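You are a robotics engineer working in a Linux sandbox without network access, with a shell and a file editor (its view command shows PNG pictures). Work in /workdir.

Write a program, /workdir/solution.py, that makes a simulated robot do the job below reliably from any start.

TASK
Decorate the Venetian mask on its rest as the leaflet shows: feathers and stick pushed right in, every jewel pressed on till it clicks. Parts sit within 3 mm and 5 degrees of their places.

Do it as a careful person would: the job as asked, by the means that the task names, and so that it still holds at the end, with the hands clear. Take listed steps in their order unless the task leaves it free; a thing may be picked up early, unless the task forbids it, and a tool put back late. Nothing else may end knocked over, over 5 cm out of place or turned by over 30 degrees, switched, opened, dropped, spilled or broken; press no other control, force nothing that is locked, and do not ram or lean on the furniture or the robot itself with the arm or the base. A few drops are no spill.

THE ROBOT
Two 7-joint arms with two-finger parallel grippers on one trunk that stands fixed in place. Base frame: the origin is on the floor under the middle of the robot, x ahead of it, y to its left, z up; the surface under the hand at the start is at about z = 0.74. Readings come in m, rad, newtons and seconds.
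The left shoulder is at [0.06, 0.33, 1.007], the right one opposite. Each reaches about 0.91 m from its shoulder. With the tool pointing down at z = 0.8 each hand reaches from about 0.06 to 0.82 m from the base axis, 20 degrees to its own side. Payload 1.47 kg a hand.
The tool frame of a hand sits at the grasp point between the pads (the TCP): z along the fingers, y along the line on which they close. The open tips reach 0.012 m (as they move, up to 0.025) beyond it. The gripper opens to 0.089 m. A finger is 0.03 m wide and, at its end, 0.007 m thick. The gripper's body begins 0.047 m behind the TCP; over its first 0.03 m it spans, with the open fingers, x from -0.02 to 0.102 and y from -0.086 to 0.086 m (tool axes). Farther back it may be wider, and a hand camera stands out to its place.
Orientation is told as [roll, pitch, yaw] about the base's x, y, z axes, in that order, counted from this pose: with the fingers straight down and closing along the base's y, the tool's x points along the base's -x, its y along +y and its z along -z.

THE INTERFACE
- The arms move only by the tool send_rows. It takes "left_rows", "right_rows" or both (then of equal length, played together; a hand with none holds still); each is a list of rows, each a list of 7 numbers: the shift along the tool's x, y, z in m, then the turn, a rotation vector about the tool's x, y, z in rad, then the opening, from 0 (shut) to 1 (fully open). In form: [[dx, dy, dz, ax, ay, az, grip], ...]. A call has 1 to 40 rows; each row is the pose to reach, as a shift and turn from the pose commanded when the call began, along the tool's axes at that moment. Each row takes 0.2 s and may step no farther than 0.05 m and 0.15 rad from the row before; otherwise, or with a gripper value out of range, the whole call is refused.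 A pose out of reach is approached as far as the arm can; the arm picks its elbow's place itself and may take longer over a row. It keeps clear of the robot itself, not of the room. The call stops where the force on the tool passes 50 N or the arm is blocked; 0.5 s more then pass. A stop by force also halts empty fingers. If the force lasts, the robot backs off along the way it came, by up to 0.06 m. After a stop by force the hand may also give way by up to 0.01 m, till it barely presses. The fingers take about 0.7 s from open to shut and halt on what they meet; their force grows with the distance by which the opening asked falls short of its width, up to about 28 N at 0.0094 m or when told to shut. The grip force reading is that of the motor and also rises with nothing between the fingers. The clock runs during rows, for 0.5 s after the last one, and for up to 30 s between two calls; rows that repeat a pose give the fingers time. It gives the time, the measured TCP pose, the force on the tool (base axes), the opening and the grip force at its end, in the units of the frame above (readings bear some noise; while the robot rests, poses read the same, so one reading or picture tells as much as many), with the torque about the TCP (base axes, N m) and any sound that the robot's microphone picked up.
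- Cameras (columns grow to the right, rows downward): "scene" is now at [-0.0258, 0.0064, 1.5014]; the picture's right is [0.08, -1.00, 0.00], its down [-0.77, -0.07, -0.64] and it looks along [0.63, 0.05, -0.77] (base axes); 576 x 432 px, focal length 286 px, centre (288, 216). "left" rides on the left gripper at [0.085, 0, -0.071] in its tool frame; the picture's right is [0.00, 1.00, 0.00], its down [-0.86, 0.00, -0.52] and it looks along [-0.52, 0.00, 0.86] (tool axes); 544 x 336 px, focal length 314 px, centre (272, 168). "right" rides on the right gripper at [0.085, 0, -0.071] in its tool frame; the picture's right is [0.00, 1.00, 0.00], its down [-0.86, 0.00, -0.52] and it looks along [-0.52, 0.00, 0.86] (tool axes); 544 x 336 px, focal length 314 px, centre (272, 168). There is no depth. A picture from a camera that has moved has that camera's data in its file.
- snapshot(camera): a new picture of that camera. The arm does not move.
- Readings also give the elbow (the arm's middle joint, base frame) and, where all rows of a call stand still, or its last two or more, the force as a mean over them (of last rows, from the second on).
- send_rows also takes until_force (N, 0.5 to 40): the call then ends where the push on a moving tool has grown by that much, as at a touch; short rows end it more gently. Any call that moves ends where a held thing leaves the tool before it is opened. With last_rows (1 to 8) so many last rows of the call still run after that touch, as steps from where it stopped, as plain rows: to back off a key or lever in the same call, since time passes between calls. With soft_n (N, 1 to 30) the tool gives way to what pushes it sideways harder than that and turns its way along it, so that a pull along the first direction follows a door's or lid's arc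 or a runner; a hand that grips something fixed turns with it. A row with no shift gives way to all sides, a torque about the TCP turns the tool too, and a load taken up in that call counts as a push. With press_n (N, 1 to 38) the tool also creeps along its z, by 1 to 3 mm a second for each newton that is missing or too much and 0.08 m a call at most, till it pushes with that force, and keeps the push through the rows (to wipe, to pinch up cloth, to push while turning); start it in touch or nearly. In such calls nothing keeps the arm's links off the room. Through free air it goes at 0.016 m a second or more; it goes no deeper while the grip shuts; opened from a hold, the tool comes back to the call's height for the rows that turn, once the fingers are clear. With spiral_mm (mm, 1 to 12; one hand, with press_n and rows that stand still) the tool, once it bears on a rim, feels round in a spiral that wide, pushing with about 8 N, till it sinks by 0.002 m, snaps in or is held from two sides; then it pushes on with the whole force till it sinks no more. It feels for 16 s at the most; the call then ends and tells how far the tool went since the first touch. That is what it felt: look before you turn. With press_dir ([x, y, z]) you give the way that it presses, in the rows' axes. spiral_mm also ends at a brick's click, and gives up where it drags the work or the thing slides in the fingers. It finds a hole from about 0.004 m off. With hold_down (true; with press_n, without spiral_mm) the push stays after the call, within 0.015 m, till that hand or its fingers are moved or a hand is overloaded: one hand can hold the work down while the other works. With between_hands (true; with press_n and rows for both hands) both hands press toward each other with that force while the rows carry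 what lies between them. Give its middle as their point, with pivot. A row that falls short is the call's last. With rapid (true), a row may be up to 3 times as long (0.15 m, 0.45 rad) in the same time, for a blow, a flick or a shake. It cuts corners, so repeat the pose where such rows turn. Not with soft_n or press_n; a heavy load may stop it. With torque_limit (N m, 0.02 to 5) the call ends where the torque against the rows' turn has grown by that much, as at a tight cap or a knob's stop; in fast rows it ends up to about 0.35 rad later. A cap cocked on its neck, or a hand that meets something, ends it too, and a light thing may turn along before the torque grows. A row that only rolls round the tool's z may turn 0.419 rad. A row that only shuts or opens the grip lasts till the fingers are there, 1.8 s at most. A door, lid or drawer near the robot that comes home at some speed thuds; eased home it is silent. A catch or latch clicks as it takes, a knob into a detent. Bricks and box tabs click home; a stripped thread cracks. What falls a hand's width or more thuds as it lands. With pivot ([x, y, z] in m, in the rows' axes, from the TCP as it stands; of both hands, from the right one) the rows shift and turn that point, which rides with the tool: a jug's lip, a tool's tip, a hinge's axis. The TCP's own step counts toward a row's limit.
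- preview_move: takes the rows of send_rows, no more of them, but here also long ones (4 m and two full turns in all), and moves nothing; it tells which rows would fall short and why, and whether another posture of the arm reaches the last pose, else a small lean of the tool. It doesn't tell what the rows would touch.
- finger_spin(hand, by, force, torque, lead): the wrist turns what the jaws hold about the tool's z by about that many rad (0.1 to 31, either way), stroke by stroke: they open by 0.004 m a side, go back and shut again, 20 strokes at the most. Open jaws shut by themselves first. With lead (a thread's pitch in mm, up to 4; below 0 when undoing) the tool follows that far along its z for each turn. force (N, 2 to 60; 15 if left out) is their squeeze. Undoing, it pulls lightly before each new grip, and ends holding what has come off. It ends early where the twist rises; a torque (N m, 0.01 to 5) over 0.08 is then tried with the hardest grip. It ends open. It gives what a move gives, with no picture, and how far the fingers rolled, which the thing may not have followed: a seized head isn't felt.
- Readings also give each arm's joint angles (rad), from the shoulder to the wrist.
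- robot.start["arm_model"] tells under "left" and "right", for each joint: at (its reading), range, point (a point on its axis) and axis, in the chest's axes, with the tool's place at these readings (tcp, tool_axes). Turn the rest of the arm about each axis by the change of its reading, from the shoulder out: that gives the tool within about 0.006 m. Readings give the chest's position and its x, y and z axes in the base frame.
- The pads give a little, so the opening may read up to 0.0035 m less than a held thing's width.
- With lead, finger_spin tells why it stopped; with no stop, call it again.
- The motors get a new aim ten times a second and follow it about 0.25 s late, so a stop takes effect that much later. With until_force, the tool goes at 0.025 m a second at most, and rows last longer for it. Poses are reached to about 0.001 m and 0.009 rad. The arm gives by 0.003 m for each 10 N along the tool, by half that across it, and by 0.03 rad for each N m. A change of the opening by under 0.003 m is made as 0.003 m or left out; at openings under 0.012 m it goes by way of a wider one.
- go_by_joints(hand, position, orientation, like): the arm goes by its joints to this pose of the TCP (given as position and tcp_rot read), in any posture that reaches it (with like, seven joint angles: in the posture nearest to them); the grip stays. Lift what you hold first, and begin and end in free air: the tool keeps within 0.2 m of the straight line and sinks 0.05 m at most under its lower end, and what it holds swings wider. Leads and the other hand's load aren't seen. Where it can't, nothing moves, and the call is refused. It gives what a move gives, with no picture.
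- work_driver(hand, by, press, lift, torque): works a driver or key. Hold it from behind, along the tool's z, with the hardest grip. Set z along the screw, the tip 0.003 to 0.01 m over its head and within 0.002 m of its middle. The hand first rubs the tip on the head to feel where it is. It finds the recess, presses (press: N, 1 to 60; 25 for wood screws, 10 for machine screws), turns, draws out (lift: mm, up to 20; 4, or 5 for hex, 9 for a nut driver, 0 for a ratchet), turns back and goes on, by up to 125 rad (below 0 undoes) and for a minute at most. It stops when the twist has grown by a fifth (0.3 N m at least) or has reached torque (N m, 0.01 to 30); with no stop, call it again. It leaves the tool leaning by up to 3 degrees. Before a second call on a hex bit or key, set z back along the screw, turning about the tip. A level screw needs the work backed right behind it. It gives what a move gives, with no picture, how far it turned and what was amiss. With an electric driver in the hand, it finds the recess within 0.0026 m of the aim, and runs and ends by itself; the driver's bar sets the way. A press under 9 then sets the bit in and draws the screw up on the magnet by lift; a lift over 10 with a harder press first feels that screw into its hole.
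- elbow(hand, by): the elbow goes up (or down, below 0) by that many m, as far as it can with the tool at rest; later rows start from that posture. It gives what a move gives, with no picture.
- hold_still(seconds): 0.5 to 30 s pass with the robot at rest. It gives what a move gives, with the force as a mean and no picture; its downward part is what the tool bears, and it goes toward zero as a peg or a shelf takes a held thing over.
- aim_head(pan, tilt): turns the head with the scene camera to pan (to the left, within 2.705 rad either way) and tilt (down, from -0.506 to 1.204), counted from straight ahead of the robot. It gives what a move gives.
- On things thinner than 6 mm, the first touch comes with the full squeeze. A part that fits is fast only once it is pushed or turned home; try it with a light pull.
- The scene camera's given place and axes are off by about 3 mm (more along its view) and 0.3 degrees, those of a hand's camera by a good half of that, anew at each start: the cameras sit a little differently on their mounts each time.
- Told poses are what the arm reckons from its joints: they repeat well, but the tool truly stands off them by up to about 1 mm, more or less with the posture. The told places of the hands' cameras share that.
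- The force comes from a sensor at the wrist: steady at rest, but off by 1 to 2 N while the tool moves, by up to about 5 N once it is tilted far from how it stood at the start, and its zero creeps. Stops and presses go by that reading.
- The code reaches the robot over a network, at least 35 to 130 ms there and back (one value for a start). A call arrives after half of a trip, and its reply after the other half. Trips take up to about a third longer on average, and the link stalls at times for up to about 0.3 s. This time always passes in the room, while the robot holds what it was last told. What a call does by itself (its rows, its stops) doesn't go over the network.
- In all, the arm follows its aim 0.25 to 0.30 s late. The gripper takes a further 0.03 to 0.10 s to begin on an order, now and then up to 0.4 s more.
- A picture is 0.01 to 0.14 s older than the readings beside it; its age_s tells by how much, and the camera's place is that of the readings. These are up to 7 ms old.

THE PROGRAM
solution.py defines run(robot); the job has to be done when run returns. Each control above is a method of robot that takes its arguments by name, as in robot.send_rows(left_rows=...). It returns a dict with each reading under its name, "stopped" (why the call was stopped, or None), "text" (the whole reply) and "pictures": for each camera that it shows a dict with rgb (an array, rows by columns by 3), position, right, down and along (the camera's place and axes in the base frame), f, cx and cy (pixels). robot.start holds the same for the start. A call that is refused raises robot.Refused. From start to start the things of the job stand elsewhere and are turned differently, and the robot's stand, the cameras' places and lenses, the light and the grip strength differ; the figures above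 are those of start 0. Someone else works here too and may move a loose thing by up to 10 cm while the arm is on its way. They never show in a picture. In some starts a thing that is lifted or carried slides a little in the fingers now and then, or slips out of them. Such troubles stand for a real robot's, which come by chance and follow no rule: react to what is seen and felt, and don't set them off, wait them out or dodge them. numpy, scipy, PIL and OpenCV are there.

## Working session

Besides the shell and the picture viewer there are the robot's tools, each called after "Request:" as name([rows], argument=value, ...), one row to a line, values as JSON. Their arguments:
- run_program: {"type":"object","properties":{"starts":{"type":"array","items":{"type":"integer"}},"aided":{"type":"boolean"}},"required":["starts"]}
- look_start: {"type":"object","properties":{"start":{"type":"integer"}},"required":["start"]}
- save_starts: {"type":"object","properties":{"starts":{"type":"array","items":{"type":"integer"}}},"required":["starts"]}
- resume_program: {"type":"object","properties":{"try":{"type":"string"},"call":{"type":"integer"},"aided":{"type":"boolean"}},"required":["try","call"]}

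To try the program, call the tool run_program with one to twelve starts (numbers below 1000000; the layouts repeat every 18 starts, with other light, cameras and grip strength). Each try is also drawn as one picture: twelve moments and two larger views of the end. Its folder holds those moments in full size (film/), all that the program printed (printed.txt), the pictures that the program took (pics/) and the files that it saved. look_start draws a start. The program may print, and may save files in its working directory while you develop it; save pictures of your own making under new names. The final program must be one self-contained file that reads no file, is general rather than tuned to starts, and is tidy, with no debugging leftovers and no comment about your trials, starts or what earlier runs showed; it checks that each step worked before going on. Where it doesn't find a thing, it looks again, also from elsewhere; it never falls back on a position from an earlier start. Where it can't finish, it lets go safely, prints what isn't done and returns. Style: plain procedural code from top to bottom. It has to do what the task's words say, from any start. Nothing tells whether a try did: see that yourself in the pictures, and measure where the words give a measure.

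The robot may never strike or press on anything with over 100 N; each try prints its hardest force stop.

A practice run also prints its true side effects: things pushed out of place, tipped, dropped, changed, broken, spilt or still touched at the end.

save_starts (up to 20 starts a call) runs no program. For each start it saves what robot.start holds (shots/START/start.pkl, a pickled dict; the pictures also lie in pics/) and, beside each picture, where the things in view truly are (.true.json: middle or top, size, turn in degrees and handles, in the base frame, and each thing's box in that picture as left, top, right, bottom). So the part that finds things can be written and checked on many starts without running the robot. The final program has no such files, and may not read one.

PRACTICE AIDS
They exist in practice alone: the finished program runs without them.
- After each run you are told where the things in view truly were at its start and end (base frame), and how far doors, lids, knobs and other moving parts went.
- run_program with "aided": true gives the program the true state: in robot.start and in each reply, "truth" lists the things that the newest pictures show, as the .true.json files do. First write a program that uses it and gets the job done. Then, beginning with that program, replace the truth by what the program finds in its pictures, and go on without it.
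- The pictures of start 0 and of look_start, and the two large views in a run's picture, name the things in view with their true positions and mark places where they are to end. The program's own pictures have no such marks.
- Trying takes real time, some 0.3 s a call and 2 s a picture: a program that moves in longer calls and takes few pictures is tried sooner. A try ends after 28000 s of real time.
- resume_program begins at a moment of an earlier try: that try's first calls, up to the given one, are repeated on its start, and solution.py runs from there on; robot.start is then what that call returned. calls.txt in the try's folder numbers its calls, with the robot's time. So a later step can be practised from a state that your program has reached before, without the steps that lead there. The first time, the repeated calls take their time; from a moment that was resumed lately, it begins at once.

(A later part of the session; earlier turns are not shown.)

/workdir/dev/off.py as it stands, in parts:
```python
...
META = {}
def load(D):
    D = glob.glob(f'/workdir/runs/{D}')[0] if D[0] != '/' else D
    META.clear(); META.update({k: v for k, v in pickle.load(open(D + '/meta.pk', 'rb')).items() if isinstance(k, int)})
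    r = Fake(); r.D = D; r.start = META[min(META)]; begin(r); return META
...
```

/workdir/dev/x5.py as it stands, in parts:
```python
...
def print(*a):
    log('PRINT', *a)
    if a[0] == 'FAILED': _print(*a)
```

Request:
run_program(starts=[162,163,166,167,168,169,172,175], aided=true)

```text
start 162: the program ran to its end; ended at 1170 s after 635 calls; force stops 0; side effects: none; picture: runs/030_start162/film.png
truly, at the start (base frame, m): lilac crown middle [0.563, 0.46, 0.761], turned -90.0 degrees; pink petal middle [0.566, 0.328, 0.761], turned -90.0 degrees; left yellow brow middle [0.444, 0.465, 0.761], turned -90.0 degrees; left pink frill middle [0.466, 0.335, 0.761], turned -90.0 degrees; right yellow brow middle [0.428, -0.205, 0.761], turned -90.0 degrees; right pink frill middle [0.426, -0.075, 0.761], turned -90.0 degrees; purple feather middle [0.606, -0.148, 0.765], turned -180.0 degrees; orange feather middle [0.552, -0.205, 0.765], turned -180.0 degrees; teal feather middle [0.498, -0.148, 0.765], turned -180.0 degrees; gold stick middle [0.333, -0.181, 0.765], turned -180.0 degrees; red jewel middle [0.363, 0.192, 0.758], turned -90.0 degrees; green jewel middle [0.363, 0.237, 0.757], turned -90.0 degrees; green jewel middle [0.306, 0.222, 0.757], turned -80.0 degrees; blue jewel middle [0.363, 0.282, 0.757], turned -90.0 degrees; blue jewel middle [0.363, 0.327, 0.757], turned -90.0 degrees; teal jewel middle [0.37, 0.399, 0.757], turned 135.0 degrees
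truly, at the end (base frame, m): lilac crown middle [0.52, 0.131, 0.779], turned -90.0 degrees; pink petal middle [0.505, 0.131, 0.783], turned -90.0 degrees; left yellow brow middle [0.481, 0.198, 0.779], turned -89.0 degrees; left pink frill middle [0.436, 0.231, 0.779], turned -90.0 degrees; right yellow brow middle [0.481, 0.064, 0.779], turned -90.0 degrees; right pink frill middle [0.435, 0.031, 0.779], turned -92.0 degrees; purple feather middle [0.578, 0.209, 0.763], turned -55.0 degrees; orange feather middle [0.603, 0.131, 0.763], turned -90.0 degrees; teal feather middle [0.579, 0.053, 0.763], turned -124.0 degrees; gold stick middle [0.373, -0.002, 0.762], turned 122.0 degrees; teal jewel middle [0.439, 0.033, 0.788], turned -135.0 degrees; red tape gun middle [0.487, -0.636, 0.769], turned 10.0 degrees; brown carton left bottom flap middle [0.408, -0.81, 0.748], turned to 0.0 degrees (shut 90.0, open 0.0); brown carton front bottom flap middle [0.404, -0.845, 0.742], turned to 0.0 degrees (shut 90.0, open 0.0); brown carton left wall middle [0.493, -0.81, 0.748], turned to 2.0 degrees (shut 90.0, open 0.0); brown carton middle [0.493, -0.845, 0.742], turned -90.0 degrees
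truly, parts that move: brown carton left bottom flap turns from 90 (shut) to 0 (open) degrees: 0 at the start, 0 to 0 on the way, 0 at the end; brown carton front bottom flap turns from 90 (shut) to 0 (open) degrees: 0 at the start, 0 to 0 on the way, 0 at the end; brown carton left wall turns from 90 (shut) to 0 (open) degrees: 2 at the start, 2 to 2 on the way, 2 at the end; brown carton left top flap turns from 90 (shut) to 0 (open) degrees: 0 at the start, 0 to 0 on the way, 0 at the end
planted red 0 152 68
planted blue 0 131 63
lower middle: the left arm fell short
lower middle: a jewel lies under an edge of the mask
The mask is decorated.

start 163: the program crashed; ended at 121 s after 55 calls; force stops 0; side effects: none; picture: runs/030_start163/film.png
truly, at the start (base frame, m): lilac crown middle [0.513, 0.26, 0.761], turned -90.0 degrees; pink petal middle [0.516, 0.128, 0.761], turned -90.0 degrees; left yellow brow middle [0.394, 0.265, 0.761], turned -90.0 degrees; left pink frill middle [0.416, 0.135, 0.761], turned -90.0 degrees; right yellow brow middle [0.378, -0.405, 0.761], turned -90.0 degrees; right pink frill middle [0.376, -0.275, 0.761], turned -90.0 degrees; purple feather middle [0.556, -0.348, 0.765], turned -180.0 degrees; orange feather middle [0.502, -0.405, 0.765], turned -180.0 degrees; teal feather middle [0.448, -0.348, 0.765], turned -180.0 degrees; gold stick middle [0.283, -0.381, 0.765], turned -180.0 degrees; red jewel middle [0.313, -0.008, 0.758], turned -90.0 degrees; card mask middle [0.427, -0.07, 0.774], turned -90.0 degrees; mask work board middle [0.408, -0.07, 0.758], turned -90.0 degrees
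truly, at the end (base frame, m): lilac crown middle [0.513, 0.26, 0.761], turned -90.0 degrees; left yellow brow middle [0.394, 0.265, 0.761], turned -90.0 degrees; left pink frill middle [0.416, 0.135, 0.761], turned -90.0 degrees; right yellow brow middle [0.378, -0.405, 0.761], turned -90.0 degrees; right pink frill middle [0.376, -0.275, 0.761], turned -90.0 degrees; purple feather middle [0.556, -0.348, 0.765], turned -180.0 degrees; orange feather middle [0.502, -0.405, 0.765], turned -180.0 degrees; teal feather middle [0.448, -0.348, 0.765], turned -180.0 degrees; gold stick middle [0.283, -0.381, 0.765], turned -180.0 degrees; red jewel middle [0.353, 0.009, 0.758], turned -15.0 degrees; green jewel middle [0.313, 0.037, 0.757], turned -90.0 degrees; green jewel middle [0.215, 0.021, 0.746], turned 153.0 degrees; blue jewel middle [0.313, 0.082, 0.757], turned -90.0 degrees; blue jewel middle [0.209, 0.109, 0.746], turned 66.0 degrees; card mask middle [0.427, -0.07, 0.774], turned -90.0 degrees; mask work board middle [0.408, -0.07, 0.758], turned -90.0 degrees
planted red 0 165 67
Traceback (most recent call last):
  File "solution.py", line 1782, in run
    _run(Spy(robot))
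    ~~~~^^^^^^^^^^^^
  File "solution.py", line 1705, in run
    names = [name for name in names if not persist(step, name)]
                                           ~~~~~~~^^^^^^^^^^^^
  File "solution.py", line 1774, in persist
    ok = True if state['done'].count(name) > (step is push_home) else _persist(step, name)
                                                                      ~~~~~~~~^^^^^^^^^^^^
  File "solution.py", line 1686, in persist
    step(name)
    ~~~~^^^^^^
  File "solution.py", line 1794, in plant
    t = max(L, key=lambda t: (t['tilt'] > 30) + rng.random() + .25 * ('red' in t['name'] or 'pearl' in t['name'])); _log['planted'].append(id(t))
ValueError: max() iterable argument is empty

start 166: the program ran to its end; ended at 1345 s after 762 calls; force stops 0; side effects: none; picture: runs/030_start166/film.png
truly, at the start (base frame, m): lilac crown middle [0.563, 0.41, 0.761], turned -90.0 degrees; pink petal middle [0.566, 0.278, 0.761], turned -90.0 degrees; left yellow brow middle [0.444, 0.415, 0.761], turned -90.0 degrees; left pink frill middle [0.466, 0.285, 0.761], turned -90.0 degrees; right yellow brow middle [0.428, -0.255, 0.761], turned -90.0 degrees; right pink frill middle [0.426, -0.125, 0.761], turned -90.0 degrees; purple feather middle [0.606, -0.198, 0.765], turned -180.0 degrees; orange feather middle [0.552, -0.255, 0.765], turned -180.0 degrees; teal feather middle [0.498, -0.198, 0.765], turned -180.0 degrees; gold stick middle [0.333, -0.231, 0.765], turned -180.0 degrees; red jewel middle [0.363, 0.142, 0.758], turned -90.0 degrees; green jewel middle [0.363, 0.187, 0.757], turned -90.0 degrees; blue jewel middle [0.353, 0.219, 0.757], turned 131.0 degrees; blue jewel middle [0.318, 0.232, 0.757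], turned -90.0 degrees; blue jewel middle [0.353, 0.286, 0.757], turned 77.0 degrees; teal jewel middle [0.355, 0.396, 0.757], turned -131.0 degrees
truly, at the end (base frame, m): lilac crown middle [0.52, 0.081, 0.779], turned -90.0 degrees; pink petal middle [0.505, 0.081, 0.783], turned -89.0 degrees; left yellow brow middle [0.481, 0.148, 0.779], turned -89.0 degrees; left pink frill middle [0.436, 0.18, 0.779], turned -90.0 degrees; right yellow brow middle [0.48, 0.014, 0.779], turned -90.0 degrees; right pink frill middle [0.436, -0.019, 0.779], turned -91.0 degrees; purple feather middle [0.578, 0.16, 0.763], turned -55.0 degrees; orange feather middle [0.603, 0.081, 0.763], turned -90.0 degrees; teal feather middle [0.579, 0.004, 0.763], turned -123.0 degrees; gold stick middle [0.373, -0.052, 0.762], turned 122.0 degrees; blue jewel middle [0.5, -0.01, 0.788], turned -176.0 degrees; red tape gun middle [0.487, -0.686, 0.769], turned 10.0 degrees; brown carton left bottom flap middle [0.408, -0.86, 0.748], turned to 0.0 degrees (shut 90.0, open 0.0); brown carton front bottom flap middle [0.405, -0.895, 0.742], turned to 0.0 degrees (shut 90.0, open 0.0); brown carton left wall middle [0.493, -0.86, 0.748], turned to 2.0 degrees (shut 90.0, open 0.0); folded teal t-shirt middle [0.613, -0.454, 0.771], turned -89.0 degrees
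truly, parts that move: brown carton left bottom flap turns from 90 (shut) to 0 (open) degrees: 0 at the start, 0 to 0 on the way, 0 at the end; brown carton front bottom flap turns from 90 (shut) to 0 (open) degrees: 0 at the start, 0 to 0 on the way, 0 at the end; brown carton left wall turns from 90 (shut) to 0 (open) degrees: 2 at the start, 2 to 2 on the way, 2 at the end
planted teal 0 125 64
planted red 0 154 77
left cheek: its jewel was not found
left cheek: the jewel does not find its peg
The mask is decorated.

start 167: the program ran to its end; ended at 1942 s after 971 calls; force stops 0; side effects: none; picture: runs/030_start167/film.png
truly, at the start (base frame, m): lilac crown middle [0.663, 0.36, 0.761], turned -90.0 degrees; pink petal middle [0.666, 0.228, 0.761], turned -90.0 degrees; left yellow brow middle [0.544, 0.365, 0.761], turned -90.0 degrees; left pink frill middle [0.566, 0.235, 0.761], turned -90.0 degrees; right yellow brow middle [0.528, -0.305, 0.761], turned -90.0 degrees; right pink frill middle [0.526, -0.175, 0.761], turned -90.0 degrees; purple feather middle [0.706, -0.248, 0.765], turned -180.0 degrees; orange feather middle [0.652, -0.305, 0.765], turned -180.0 degrees; teal feather middle [0.598, -0.248, 0.765], turned -180.0 degrees; gold stick middle [0.433, -0.281, 0.765], turned -180.0 degrees; red jewel middle [0.463, 0.092, 0.758], turned -90.0 degrees; white pearl stud middle [0.452, 0.315, 0.758], turned 90.0 degrees; green jewel middle [0.463, 0.137, 0.757], turned -90.0 degrees; green jewel middle [0.418, 0.137, 0.757], turned -90.0 degrees; blue jewel middle [0.463, 0.182, 0.757], turned -90.0 degrees; blue jewel middle [0.369, 0.177, 0.746], turned -32.0 degrees
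truly, at the end (base frame, m): lilac crown middle [0.619, 0.03, 0.779], turned -91.0 degrees; pink petal middle [0.604, 0.03, 0.783], turned -90.0 degrees; left yellow brow middle [0.581, 0.098, 0.779], turned -90.0 degrees; left pink frill middle [0.536, 0.13, 0.779], turned -89.0 degrees; right yellow brow middle [0.58, -0.037, 0.779], turned -91.0 degrees; right pink frill middle [0.535, -0.069, 0.779], turned -91.0 degrees; purple feather middle [0.678, 0.109, 0.763], turned -55.0 degrees; orange feather middle [0.702, 0.03, 0.763], turned -90.0 degrees; teal feather middle [0.677, -0.048, 0.763], turned -125.0 degrees; gold stick middle [0.473, -0.103, 0.762], turned 122.0 degrees; red tape gun middle [0.587, -0.736, 0.769], turned 10.0 degrees
planted pearl 0 128 65
planted green 0 150 63
upper middle: its jewel was not found
upper middle: its jewel was not found
upper middle: its jewel was not found
FAILED upper middle
left crown: a jewel lies under an edge of the mask
left crown: a jewel lies under an edge of the mask
left crown: a jewel lies under an edge of the mask
FAILED left crown
upper middle: the fingers came down on something
The mask is decorated.

start 168: the program ran to its end; ended at 1180 s after 629 calls; force stops 0; side effects: none; picture: runs/030_start168/film.png
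truly, at the start (base frame, m): lilac crown middle [0.613, 0.36, 0.761], turned -90.0 degrees; pink petal middle [0.616, 0.228, 0.761], turned -90.0 degrees; left yellow brow middle [0.494, 0.365, 0.761], turned -90.0 degrees; left pink frill middle [0.516, 0.235, 0.761], turned -90.0 degrees; right yellow brow middle [0.478, -0.305, 0.761], turned -90.0 degrees; right pink frill middle [0.476, -0.175, 0.761], turned -90.0 degrees; purple feather middle [0.656, -0.248, 0.765], turned -180.0 degrees; orange feather middle [0.602, -0.305, 0.765], turned -180.0 degrees; teal feather middle [0.548, -0.248, 0.765], turned -180.0 degrees; gold stick middle [0.383, -0.281, 0.765], turned -180.0 degrees; red jewel middle [0.413, 0.092, 0.758], turned -90.0 degrees; green jewel middle [0.413, 0.137, 0.757], turned -90.0 degrees; blue jewel middle [0.413, 0.182, 0.757], turned -90.0 degrees; blue jewel middle [0.378, 0.174, 0.757], turned 86.0 degrees; blue jewel middle [0.395, 0.239, 0.757], turned 102.0 degrees; teal jewel middle [0.405, 0.374, 0.757], turned -69.0 degrees
truly, at the end (base frame, m): lilac crown middle [0.569, 0.03, 0.779], turned -91.0 degrees; pink petal middle [0.555, 0.031, 0.783], turned -91.0 degrees; left yellow brow middle [0.53, 0.098, 0.779], turned -90.0 degrees; left pink frill middle [0.486, 0.13, 0.779], turned -91.0 degrees; right yellow brow middle [0.53, -0.036, 0.779], turned -91.0 degrees; right pink frill middle [0.484, -0.068, 0.779], turned -91.0 degrees; purple feather middle [0.628, 0.109, 0.763], turned -55.0 degrees; orange feather middle [0.652, 0.031, 0.763], turned -89.0 degrees; teal feather middle [0.628, -0.047, 0.763], turned -124.0 degrees; gold stick middle [0.423, -0.103, 0.762], turned 122.0 degrees; red jewel middle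 [0.546, 0.03, 0.793], turned -12.0 degrees; red tape gun middle [0.537, -0.736, 0.769], turned 10.0 degrees; brown carton left bottom flap middle [0.458, -0.91, 0.748], turned to 0.0 degrees (shut 90.0, open 0.0); folded teal t-shirt middle [0.663, -0.504, 0.771], turned -89.0 degrees
truly, parts that move: brown carton left bottom flap turns from 90 (shut) to 0 (open) degrees: 0 at the start, 0 to 0 on the way, 0 at the end
planted blue 0 117 65
planted red 0 152 71
right crown: the jewel has been moved
left outer brow: a jewel lies under an edge of the mask
The mask is decorated.

start 169: the program ran to its end; ended at 1359 s after 711 calls; force stops 0; side effects: none; picture: runs/030_start169/film.png
truly, at the start (base frame, m): lilac crown middle [0.663, 0.36, 0.761], turned -90.0 degrees; pink petal middle [0.666, 0.228, 0.761], turned -90.0 degrees; left yellow brow middle [0.544, 0.365, 0.761], turned -90.0 degrees; left pink frill middle [0.566, 0.235, 0.761], turned -90.0 degrees; right yellow brow middle [0.528, -0.305, 0.761], turned -90.0 degrees; right pink frill middle [0.526, -0.175, 0.761], turned -90.0 degrees; purple feather middle [0.706, -0.248, 0.765], turned -180.0 degrees; orange feather middle [0.652, -0.305, 0.765], turned -180.0 degrees; teal feather middle [0.598, -0.248, 0.765], turned -180.0 degrees; gold stick middle [0.433, -0.281, 0.765], turned -180.0 degrees; red jewel middle [0.446, 0.054, 0.758], turned -111.0 degrees; white pearl stud middle [0.375, -0.017, 0.747], turned 1.0 degrees; green jewel middle [0.463, 0.137, 0.757], turned -90.0 degrees; green jewel middle [0.39, 0.149, 0.757], turned 50.0 degrees; blue jewel middle [0.463, 0.182, 0.757], turned -90.0 degrees; blue jewel middle [0.375, 0.186, 0.746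], turned 21.0 degrees
truly, at the end (base frame, m): lilac crown middle [0.62, 0.031, 0.779], turned -90.0 degrees; pink petal middle [0.605, 0.031, 0.783], turned -90.0 degrees; left yellow brow middle [0.58, 0.098, 0.779], turned -90.0 degrees; left pink frill middle [0.535, 0.13, 0.779], turned -89.0 degrees; right yellow brow middle [0.581, -0.037, 0.779], turned -90.0 degrees; right pink frill middle [0.535, -0.07, 0.779], turned -91.0 degrees; purple feather middle [0.678, 0.109, 0.763], turned -55.0 degrees; orange feather middle [0.702, 0.03, 0.763], turned -90.0 degrees; teal feather middle [0.678, -0.048, 0.763], turned -124.0 degrees; gold stick middle [0.474, -0.103, 0.762], turned 122.0 degrees; red tape gun middle [0.587, -0.736, 0.769], turned 10.0 degrees
plant 1: the fingers came down on something
planted pearl 126 130 64
planted blue 0 152 74
purple feather: the right arm fell short
purple feather: it slipped out of the fingers
upper middle: the fingers came down on something
upper middle: the fingers came down on something
left outer brow: its jewel was not found
The mask is decorated.

start 172: the program ran to its end; ended at 1120 s after 600 calls; force stops 0; side effects: none; picture: runs/030_start172/film.png
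truly, at the start (base frame, m): lilac crown middle [0.663, 0.26, 0.761], turned -90.0 degrees; pink petal middle [0.666, 0.128, 0.761], turned -90.0 degrees; left yellow brow middle [0.544, 0.265, 0.761], turned -90.0 degrees; left pink frill middle [0.566, 0.135, 0.761], turned -90.0 degrees; right yellow brow middle [0.528, -0.405, 0.761], turned -90.0 degrees; right pink frill middle [0.526, -0.275, 0.761], turned -90.0 degrees; purple feather middle [0.706, -0.348, 0.765], turned -180.0 degrees; orange feather middle [0.652, -0.405, 0.765], turned -180.0 degrees; teal feather middle [0.598, -0.348, 0.765], turned -180.0 degrees; gold stick middle [0.433, -0.381, 0.765], turned -180.0 degrees; red jewel middle [0.463, -0.008, 0.758], turned -90.0 degrees; green jewel middle [0.463, 0.037, 0.757], turned -90.0 degrees; green jewel middle [0.418, 0.037, 0.757], turned -90.0 degrees; blue jewel middle [0.463, 0.082, 0.757], turned -90.0 degrees; blue jewel middle [0.402, 0.109, 0.757], turned -58.0 degrees; blue jewel middle [0.463, 0.127, 0.757], turned -90.0 degrees
truly, at the end (base frame, m): lilac crown middle [0.619, -0.069, 0.779], turned -90.0 degrees; pink petal middle [0.604, -0.069, 0.783], turned -90.0 degrees; left yellow brow middle [0.58, -0.002, 0.779], turned -90.0 degrees; left pink frill middle [0.536, 0.03, 0.779], turned -90.0 degrees; right yellow brow middle [0.581, -0.137, 0.779], turned -90.0 degrees; right pink frill middle [0.536, -0.169, 0.779], turned -91.0 degrees; purple feather middle [0.679, 0.007, 0.763], turned -57.0 degrees; orange feather middle [0.702, -0.07, 0.763], turned -90.0 degrees; teal feather middle [0.678, -0.149, 0.763], turned -125.0 degrees; gold stick middle [0.473, -0.203, 0.762], turned 122.0 degrees
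planted blue 0 158 64
planted red 0 130 77
left outer brow: its jewel was not found
The mask is decorated.

start 175: the program crashed; ended at 123 s after 56 calls; force stops 0; side effects: none; picture: runs/030_start175/film.png
truly, at the start (base frame, m): lilac crown middle [0.563, 0.41, 0.761], turned -90.0 degrees; pink petal middle [0.566, 0.278, 0.761], turned -90.0 degrees; left yellow brow middle [0.444, 0.415, 0.761], turned -90.0 degrees; left pink frill middle [0.466, 0.285, 0.761], turned -90.0 degrees; right yellow brow middle [0.428, -0.255, 0.761], turned -90.0 degrees; right pink frill middle [0.426, -0.125, 0.761], turned -90.0 degrees; purple feather middle [0.606, -0.198, 0.765], turned 180.0 degrees; orange feather middle [0.552, -0.255, 0.765], turned 180.0 degrees; teal feather middle [0.498, -0.198, 0.765], turned 180.0 degrees; gold stick middle [0.333, -0.231, 0.765], turned -180.0 degrees; red jewel middle [0.363, 0.142, 0.758], turned -90.0 degrees; card mask middle [0.477, 0.08, 0.774], turned -90.0 degrees; mask work board middle [0.458, 0.08, 0.758], turned -90.0 degrees; mask leaflet middle [0.834, 0.092, 0.873], turned -105.0 degrees
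truly, at the end (base frame, m): lilac crown middle [0.563, 0.41, 0.761], turned -90.0 degrees; left yellow brow middle [0.444, 0.415, 0.761], turned -90.0 degrees; left pink frill middle [0.466, 0.285, 0.761], turned -90.0 degrees; right yellow brow middle [0.428, -0.255, 0.761], turned -90.0 degrees; right pink frill middle [0.426, -0.125, 0.761], turned -90.0 degrees; purple feather middle [0.606, -0.198, 0.765], turned -180.0 degrees; orange feather middle [0.552, -0.255, 0.765], turned -180.0 degrees; teal feather middle [0.498, -0.198, 0.765], turned -180.0 degrees; gold stick middle [0.333, -0.231, 0.765], turned -180.0 degrees; red jewel middle [0.405, 0.167, 0.758], turned -23.0 degrees; white pearl stud middle [0.289, 0.072, 0.758], turned -118.0 degrees; green jewel middle [0.363, 0.187, 0.757], turned -90.0 degrees; green jewel middle [0.296, 0.193, 0.757], turned -68.0 degrees; blue jewel middle [0.363, 0.232, 0.757], turned -90.0 degrees; mask work board middle [0.458, 0.08, 0.758], turned -90.0 degrees; card mask middle [0.477, 0.08, 0.774], turned -90.0 degrees
truly, parts that move: brown carton left bottom flap turns from 90 (shut) to 0 (open) degrees: 0 at the start, 0 to 0 on the way, 0 at the end; brown carton front bottom flap turns from 90 (shut) to 0 (open) degrees: 0 at the start, 0 to 0 on the way, 0 at the end; brown carton left wall turns from 90 (shut) to 0 (open) degrees: 2 at the start, 2 to 2 on the way, 2 at the end
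planted red 0 157 67
Traceback (most recent call last):
  File "solution.py", line 1782, in run
    _run(Spy(robot))
    ~~~~^^^^^^^^^^^^
  File "solution.py", line 1705, in run
    names = [name for name in names if not persist(step, name)]
                                           ~~~~~~~^^^^^^^^^^^^
  File "solution.py", line 1774, in persist
    ok = True if state['done'].count(name) > (step is push_home) else _persist(step, name)
                                                                      ~~~~~~~~^^^^^^^^^^^^
  File "solution.py", line 1686, in persist
    step(name)
    ~~~~^^^^^^
  File "solution.py", line 1794, in plant
    t = max(L, key=lambda t: (t['tilt'] > 30) + rng.random() + .25 * ('red' in t['name'] or 'pearl' in t['name'])); _log['planted'].append(id(t))
ValueError: max() iterable argument is empty
```

```bash
cd /workdir; for s in 162 166 167 168 169 172; do echo == $s; awk '/SWEEP/{p=1} p{print} /SWEPT/{p=0}' runs/030_start$s/log.txt | grep -v "card mask" | cut -c1-150 | head -40; done
```

```text
== 162
[351] SWEEP
[355]     mv l 2.5 (10.5 112.2 19.4) F (-0.6 -0.2 0.5) w 88.8 T
[356]       truth left pink frill (-43.3 99.8 2.0) -89.0 0
[357]     mv l 2.5 (11.8 111.6 21.7) F (-0.4 0.0 0.0) w 88.8 
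[358]       truth left pink frill (-43.3 99.8 2.0) -89.0 0
[359]     mv l 2.5 (-41.5 85.2 21.3) F (-0.3 -0.3 0.1) w 88.8 
[360]     mv l 2.5 (-46.6 63.7 21.1) F (-0.4 -0.3 0.0) w 88.8 
[361]       truth left pink frill (-43.3 99.8 2.0) -89.0 0
[363] SWEPT
== 166
[608] SWEEP
[612]     mv l 2.5 (11.6 111.6 19.9) F (0.2 0.5 -0.4) w 88.8 T
[613]       truth left pink frill (-41.1 99.6 2.0) -90.0 0
[614]     mv l 2.5 (11.6 111.1 21.8) F (-0.1 0.4 -1.1) w 88.8 
[615]       truth left pink frill (-41.1 99.6 2.0) -90.0 0
[616]     mv l 2.5 (-41.5 84.2 21.9) F (0.2 0.0 -0.6) w 88.8 
[617]     mv l 2.5 (-46.8 63.1 21.6) F (0.4 0.3 0.8) w 88.8 
[618]       truth left pink frill (-41.1 99.6 2.0) -90.0 0
[620] SWEPT
== 167
[394] SWEEP
[398]     mv l 2.5 (11.3 111.6 20.0) F (0.6 0.5 1.7) w 88.8 T
[399]       truth left pink frill (-42.5 99.9 1.9) -89.0 0
[400]     mv l 2.5 (11.2 111.7 22.0) F (0.8 0.4 0.3) w 88.8 
[401]       truth left pink frill (-42.5 99.9 1.9) -89.0 0
[402]     mv l 2.5 (-41.1 83.7 21.0) F (0.8 0.2 0.0) w 88.8 
[403]     mv l 2.5 (-46.7 62.4 22.0) F (0.9 0.4 0.3) w 88.8 
[404]       truth left pink frill (-42.5 99.9 1.9) -89.0 0
[406] SWEPT
[496] SWEEP
[500]     mv l 2.5 (12.2 111.2 19.5) F (0.7 0.1 0.8) w 88.8 T
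[501]       truth left pink frill (-42.5 99.9 1.9) -89.0 0
[502]     mv l 2.5 (11.4 111.1 22.1) F (1.1 0.0 0.5) w 88.8 
[503]       truth left pink frill (-42.5 99.9 1.9) -89.0 0
[504]     mv l 2.5 (-41.4 84.3 21.3) F (0.8 0.1 0.3) w 88.8 
[505]     mv l 2.5 (-46.6 62.2 20.9) F (0.6 -0.1 0.3) w 88.8 
[506]       truth left pink frill (-42.5 99.9 1.9) -89.0 0
[508] SWEPT
[599] SWEEP
[603]     mv l 2.5 (11.5 111.3 19.5) F (0.9 0.2 1.0) w 88.8 T
[604]       truth left pink frill (-42.5 99.9 1.9) -89.0 0
[605]     mv l 2.5 (11.5 111.3 21.6) F (1.0 0.1 0.7) w 88.8 
[606]       truth left pink frill (-42.5 99.9 1.9) -89.0 0
[607]     mv l 2.5 (-41.4 84.4 21.2) F (0.7 0.0 0.6) w 88.8 
[608]     mv l 2.5 (-46.6 62.5 21.4) F (0.6 0.1 0.3) w 88.8 
[609]       truth left pink frill (-42.5 99.9 1.9) -89.0 0
[611] SWEPT
[672] SWEEP
[675]     mv l 2.5 (11.5 110.5 19.1) F (0.5 0.3 1.1) w 88.8 T
[676]       truth left pink frill (-42.5 99.9 1.9) -89.0 0
[677]     mv l 2.5 (11.2 110.4 21.6) F (0.7 0.4 0.8) w 88.8 
[678]       truth left pink frill (-42.5 99.9 1.9) -89.0 0
[679]     mv l 2.5 (-41.4 83.4 20.9) F (0.5 0.2 0.4) w 88.8 
[680]     mv l 2.5 (-46.9 61.7 21.2) F (0.3 0.2 0.3) w 88.8 
[681]       truth left pink frill (-42.5 99.9 1.9) -89.0 0
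[683] SWEPT
[691] SWEEP
[694]     mv l 2.5 (11.2 110.2 19.4) F (0.8 0.4 1.1) w 88.8 T
[695]       truth left pink frill (-42.5 99.9 1.9) -89.0 0
[696]     mv l 2.5 (11.3 110.1 21.5) F (1.1 0.2 1.2) w 88.8 
== 168
[458] SWEEP
[461]     mv l 2.5 (10.8 111.8 19.9) F (1.0 1.1 -1.1) w 88.7 T
[462]       truth left pink frill (-42.3 99.8 2.0) -90.0 0
[463]     mv l 2.5 (10.8 110.8 22.3) F (0.8 1.2 -1.7) w 88.7 
[464]       truth left pink frill (-42.3 99.8 2.0) -90.0 0
[465]     mv l 2.5 (-41.4 85.1 22.4) F (0.8 1.4 -2.7) w 88.7 
[466]     mv l 2.5 (-44.3 74.9 22.1) F (0.6 1.2 -2.4) w 88.7 T
[467]       truth left pink frill (-42.3 99.8 2.0) -90.0 0
[469] SWEPT
== 169
[545] SWEEP
[549]     mv l 2.5 (10.0 111.7 19.8) F (-0.4 -1.4 -1.1) w 88.9 T
[550]       truth left pink frill (-41.3 100.7 2.2) -89.0 0
[551]     mv l 2.5 (10.0 111.5 22.0) F (-0.4 -1.2 -1.4) w 88.9 
[552]       truth left pink frill (-41.3 100.7 2.2) -89.0 0
[553]     mv l 2.5 (-26.4 96.8 22.8) F (-0.4 -0.7 -0.4) w 88.4 T
[554]       truth left pink frill (-41.3 100.7 2.2) -89.0 0
[556] SWEPT
== 172
[465] SWEEP
[469]     mv l 2.5 (10.9 110.0 19.6) F (-0.8 -0.1 0.2) w 88.9 T
[470]       truth left pink frill (-43.1 100.5 1.5) -90.0 0
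[471]     mv l 2.5 (11.0 109.6 21.4) F (-0.7 -0.1 -0.3) w 88.9 
[472]       truth left pink frill (-43.1 100.5 1.5) -90.0 0
[473]     mv l 2.5 (-41.3 83.0 21.6) F (-0.5 -0.2 0.1) w 88.9 
[474]     mv l 2.5 (-46.5 62.4 21.6) F (-0.2 -0.5 0.0) w 88.9 
[475]       truth left pink frill (-43.1 100.5 1.5) -90.0 0
[477] SWEPT
```

```bash
cd /workdir/dev; cat > c64.py <<'E'
from off import *
run=sys.argv[1]
for s in sys.argv[2:]:
    load(f'{run}_start{s}'); last={}; print('==',s)
    for n in sorted(META):
        d=META[n]
        if d['board'] is None or n<40: continue
        for t in d['truth']:
            if 'yaw' not in t: continue
            p=(t['centre']-d['board'][:3,3])*1e3
            near=('jewel' in t['name'] or 'stud' in t['name']) and p[2]<-5 and -100<p[0]<0 and -20<p[1]<150
            if near or (t['name'] in('left pink frill','card mask') and 'left frill' in d['done']):
                k=t['name']; o=last.get(k)
                if o is None and not near: last[k]=(p,t['tilt']); continue
                if o is None or norm(p-o[0])>1.5 or abs(t['tilt']-o[1])>1.5:
                    print(f"  {n} {d['where'][:8]} {k[:9]} ({p[0]:.0f},{p[1]:.0f},{p[2]:.0f}) T{t['tilt']} R{np.hypot(p[0]+10,p[1]-61):.0f}",end=';'); last[k]=(p,t['tilt'])
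    print()
E
python3 c64.py 030 162 166 167 168 169 172; grep -h "PRINT" ../runs/030_start167/log.txt ../runs/030_start169/log.txt ../runs/030_start166/log.txt ../runs/030_start162/log.txt| cut -c1-80; cat c35.py
```

```text
== 162
  62 jewel_pi red jewel (-69,92,-19) T0 R67;  75 overview red jewel (-71,88,-19) T0 R67;  75 overview blue jewe (-51,109,-20) T0 R63;  293 overview left pink (-43,100,2) T0 R51;  361 feel red jewel (-96,56,-19) T0 R86;  361 feel blue jewe (-76,46,-20) T0 R68;  561 jewel_pi left pink (-40,101,2) T0 R50;  596 check_pa left pink (-42,99,2) T0 R50;  632 check_pa left pink (-41,101,2) T0 R51;
== 166
  62 jewel_pi teal jewe (-46,114,-20) T0 R64;  75 overview red jewel (-80,95,-19) T0 R78;  624 overview teal jewe (-89,52,-20) T0 R80;  715 persist left pink (-43,100,2) T0 R51;  760 check_pa left pink (-41,100,2) T0 R50;
== 167
  61 jewel_pi white pea (-49,114,-19) T0 R66;  74 overview green jew (-64,94,-20) T0 R64;  404 feel green jew (-78,46,-20) T0 R70;  609 feel green jew (-78,44,-20) T0 R71;
== 168
  61 jewel_pi blue jewe (-39,120,-20) T0 R66;  74 overview red jewel (-72,96,-19) T0 R71;  308 bring_je left pink (-41,98,2) T0 R48;  355 jewel_pi left pink (-42,100,2) T0 R50;  473 overview blue jewe (-90,64,-20) T0 R80;  528 overview left pink (-40,101,2) T0 R50;  593 check_pa left pink (-42,99,2) T0 R50;
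== 169
  73 jewel_pi blue jewe (-51,111,-20) T128 R65;  86 overview blue jewe (-75,96,-20) T0 R74;  86 overview blue jewe (-51,111,-20) T128 R65;  88 look_at_ blue jewe (-75,96,-20) T0 R74;  88 look_at_ blue jewe (-51,111,-20) T128 R65;  90 look_at_ blue jewe (-75,96,-20) T0 R74;  90 look_at_ blue jewe (-51,111,-20) T128 R65;  104 overview blue jewe (-75,96,-20) T0 R74;  106 overview blue jewe (-51,111,-20) T128 R65;  108 overview blue jewe (-75,96,-20) T0 R74;  108 overview blue jewe (-51,111,-20) T128 R65;  111 overview blue jewe (-75,96,-20) T0 R74;  111 overview blue jewe (-51,111,-20) T128 R65;  113 overview blue jewe (-75,96,-20) T0 R74;  113 overview blue jewe (-51,111,-20) T128 R65;  115 look_at_ blue jewe (-75,96,-20) T0 R74;  115 look_at_ blue jewe (-51,111,-20) T128 R65;  117 look_at_ blue jewe (-75,96,-20) T0 R74;  117 look_at_ blue jewe (-51,111,-20) T128 R65;  125 overview blue jewe (-75,96,-20) T0 R74;  125 overview blue jewe (-51,111,-20) T128 R65;  127 look_at_ blue jewe (-75,96,-20) T0 R74;  127 look_at_ blue jewe (-51,111,-20) T128 R65;  129 look_at_ blue jewe (-75,96,-20) T0 R74;  129 look_at_ blue jewe (-51,111,-20) T128 R65;  137 sight blue jewe (-75,96,-20) T0 R74;  137 sight blue jewe (-51,111,-20) T128 R65;  143 check_pa blue jewe (-75,96,-20) T0 R74;  143 check_pa blue jewe (-51,111,-20) T128 R65;  145 look_at_ blue jewe (-75,96,-20) T0 R74;  145 look_at_ blue jewe (-51,111,-20) T128 R65;  147 look_at_ blue jewe (-75,96,-20) T0 R74;  147 look_at_ blue jewe (-51,111,-20) T128 R65;  155 sight blue jewe (-75,96,-20) T0 R74;  155 sight blue jewe (-51,111,-20) T128 R65;  162 check_pa blue jewe (-75,96,-20) T0 R74;  162 check_pa blue jewe (-51,111,-20) T128 R65;  164 look_at_ blue jewe (-75,96,-20) T0 R74;  164 look_at_ blue jewe (-51,111,-20) T128 R65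;  166 look_at_ blue jewe (-75,96,-20) T0 R74;  166 look_at_ blue jewe (-51,111,-20) T128 R65;  174 sight blue jewe (-75,96,-20) T0 R74;  174 sight blue jewe (-51,111,-20) T128 R65;  181 check_pa blue jewe (-75,96,-20) T0 R74;  181 check_pa blue jewe (-51,111,-20) T128 R65;  183 overview blue jewe (-75,96,-20) T0 R74;  183 overview blue jewe (-51,111,-20) T128 R65;  185 look_at_ blue jewe (-75,96,-20) T0 R74;  185 look_at_ blue jewe (-51,111,-20) T128 R65;  187 look_at_ blue jewe (-75,96,-20) T0 R74;  187 look_at_ blue jewe (-51,111,-20) T128 R65;  195 sight blue jewe (-75,96,-20) T0 R74;  195 sight blue jewe (-51,111,-20) T128 R65;  201 check_pa blue jewe (-75,96,-20) T0 R74;  201 check_pa blue jewe (-51,111,-20) T128 R65;  204 overview blue jewe (-75,96,-20) T0 R74;  204 overview blue jewe (-51,111,-20) T128 R65;  222 check_pa blue jewe (-75,96,-20) T0 R74;  272 sight blue jewe (-51,111,-20) T128 R65;  278 check_pa blue jewe (-75,96,-20) T0 R74;  278 check_pa blue jewe (-51,111,-20) T128 R65;  281 look_at_ blue jewe (-75,96,-20) T0 R74;  281 look_at_ blue jewe (-51,111,-20) T128 R65;  283 look_at_ blue jewe (-75,96,-20) T0 R74;  283 look_at_ blue jewe (-51,111,-20) T128 R65;  291 sight blue jewe (-75,96,-20) T0 R74;  291 sight blue jewe (-51,111,-20) T128 R65;  297 check_pa blue jewe (-75,96,-20) T0 R74;  297 check_pa blue jewe (-51,111,-20) T128 R65;  328 overview blue jewe (-75,96,-20) T0 R74;  417 jewel_pi blue jewe (-51,111,-20) T128 R65;  437 overview blue jewe (-75,96,-20) T0 R74;  437 overview blue jewe (-51,111,-20) T128 R65;  439 jewel_pi blue jewe (-75,96,-20) T0 R74;  444 jewel_pi blue jewe (-51,111,-20) T128 R65;  459 jewel_pi blue jewe (-75,96,-20) T0 R74;  461 jewel_pi blue jewe (-51,111,-20) T128 R65;  464 jewel_pi blue jewe (-75,96,-20) T0 R74;  504 overview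 blue jewe (-51,111,-20) T128 R65;  558 overview blue jewe (-70,111,-19) T90 R78;  674 check_pa left pink (-42,101,2) T0 R51;
== 172
  61 jewel_pi blue jewe (-70,85,-21) T0 R65;  74 overview red jewel (-60,120,-20) T0 R78;  475 feel blue jewe (-84,47,-21) T0 R75;  542 bring_je left pink (-41,101,1) T0 R51;  564 check_pa left pink (-43,100,1) T0 R52;
[406] PRINT upper middle: its jewel was not found
[508] PRINT upper middle: its jewel was not found
[611] PRINT upper middle: its jewel was not found
[611] PRINT FAILED upper middle
[683] PRINT left crown: a jewel lies under an edge of the mask
[702] PRINT left crown: a jewel lies under an edge of the mask
[721] PRINT left crown: a jewel lies under an edge of the mask
[721] PRINT FAILED left crown
[874] PRINT upper middle: the fingers came down on something
[970] PRINT The mask is decorated.
[46] PRINT plant 1: the fingers came down on something
[96] PRINT purple feather: the right arm fell short
[123] PRINT purple feather: it slipped out of the fingers
[325] PRINT upper middle: the fingers came down on something
[337] PRINT upper middle: the fingers came down on something
[556] PRINT left outer brow: its jewel was not found
[710] PRINT The mask is decorated.
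[620] PRINT left cheek: its jewel was not found
[682] PRINT left cheek: the jewel does not find its peg
[761] PRINT The mask is decorated.
[332] PRINT lower middle: the left arm fell short
[363] PRINT lower middle: a jewel lies under an edge of the mask
[634] PRINT The mask is decorated.
exec(open('off.py').read())
ims=[]
for r,n0 in [a.split(':') for a in sys.argv[2:]]:
    load(f'{sys.argv[1]}_start{r}'); n=max(k for k in META if k<=int(n0)); v=V(n); im=np.clip(v['rgb']*1.25,0,255).astype(np.uint8)[:336,:544].copy()
    cv2.putText(im,f"{r}:{n} {v['d']['where']}",(5,15),0,.5,(255,255,0)); ims.append(im)
sheet(ims,3)
```

```bash
cd /workdir/dev; awk -F'[][]' '($2>=406 && $2<=496) || ($2>=660 && $2<=672) || ($2>=845 && $2<=895)' ../runs/030_start167/log.txt | grep -v "truth\| mv " | cut -c1-135 | grep -v "jewel [a-z]* 2 0\.[012]" | head -50; python3 c35.py 030 167:404 167:408 167:670 167:672 167:871 167:886
```

```text
[406] SWEPT
[406] PRINT upper middle: its jewel was not found
[408]     JOINTS left (1.6 -1.2 -1.2 2.0 2.3 -1.7 -3.1) (0.5 -0.9 -1.0 2.3 -0.7 1.5 -1.4) None dt 4.8
[416]   jewel blue 2 0.77 (-216.6 199.7 -30.0) moved (-0.0 -0.0 -0.0) tilt 0 az 0 err (0.2 0.1 1.1) blue  T0
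[420]   jewel red 2 0.74 (-116.6 60.8 -19.0) moved (-0.1 -0.1 0.1) tilt 0 az 0 err (-0.1 0.1 0.2) red j T0
[473]   jewel teal 2 0.77 (-153.9 82.6 -19.6) moved (-0.0 0.0 -0.3) tilt 0 az 0 err (0.6 -0.1 0.6) teal  T0
[484]   jewel red 2 0.69 (-117.1 60.9 -19.5) moved (-0.2 0.1 -0.1) tilt 0 az 0 err (-0.6 0.2 -0.4) red j T0
[496] SWEEP
[668] STEP left crown t 1353.1 cpu 102
[672]   jewel green 2 0.76 (-79.0 43.7 -19.4) moved (-0.0 -0.1 -0.6) tilt 0 az 0 err (-0.4 -0.0 0.8) green T0
[672] SWEEP
[845] STEP left cheek t 1708.5 cpu 112
[849]   jewel teal 2 0.77 (-134.6 231.7 -18.8) moved (0.0 -0.1 -0.3) tilt 0 az 0 err (0.2 0.1 1.3) teal  T0
[852]   jewel teal 3 0.73 (-134.6 231.7 -18.9) moved (0.0 -0.0 -0.1) tilt 0 az 0 err (0.2 0.0 1.2) teal  T0
[856]   take left (-141.2 231.6 1.2 0.0 -0.2 180.0) off (0.4 -0.1 3.7) w 14.0 14.0 27.6
[860]   fit work 1 0.91 (0.3 0.9 0.0 0.0 0.0 -0.4)
[865] STEP upper middle t 1744.6 cpu 113
[869]   jewel pearl 2 0.78 (-102.2 64.6 -19.6) moved (-0.0 0.1 -0.4) tilt 0 az 0 err (0.4 -0.1 -0.4) white T0
[872]   jewel pearl 3 0.77 (-102.2 64.6 -19.7) moved (0.0 -0.0 -0.1) tilt 0 az 0 err (0.4 -0.1 -0.6) white T0
[874] PRINT upper middle: the fingers came down on something
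[881]   jewel pearl 2 0.80 (-102.0 64.6 -19.6) moved (-0.1 0.0 -0.5) tilt 0 az 0 err (0.5 -0.1 -0.4) white T0
[884]   jewel pearl 3 0.80 (-102.0 64.7 -19.5) moved (-0.0 0.1 0.1) tilt 0 az 0 err (0.5 -0.0 -0.4) white T0
[888]   take left (-96.7 59.9 1.1 -0.2 0.1 134.8) off (0.4 0.1 3.6) w 14.0 14.0 27.8
[892]   fit work 1 0.83 (0.3 0.6 0.0 0.0 0.0 -0.4)
```

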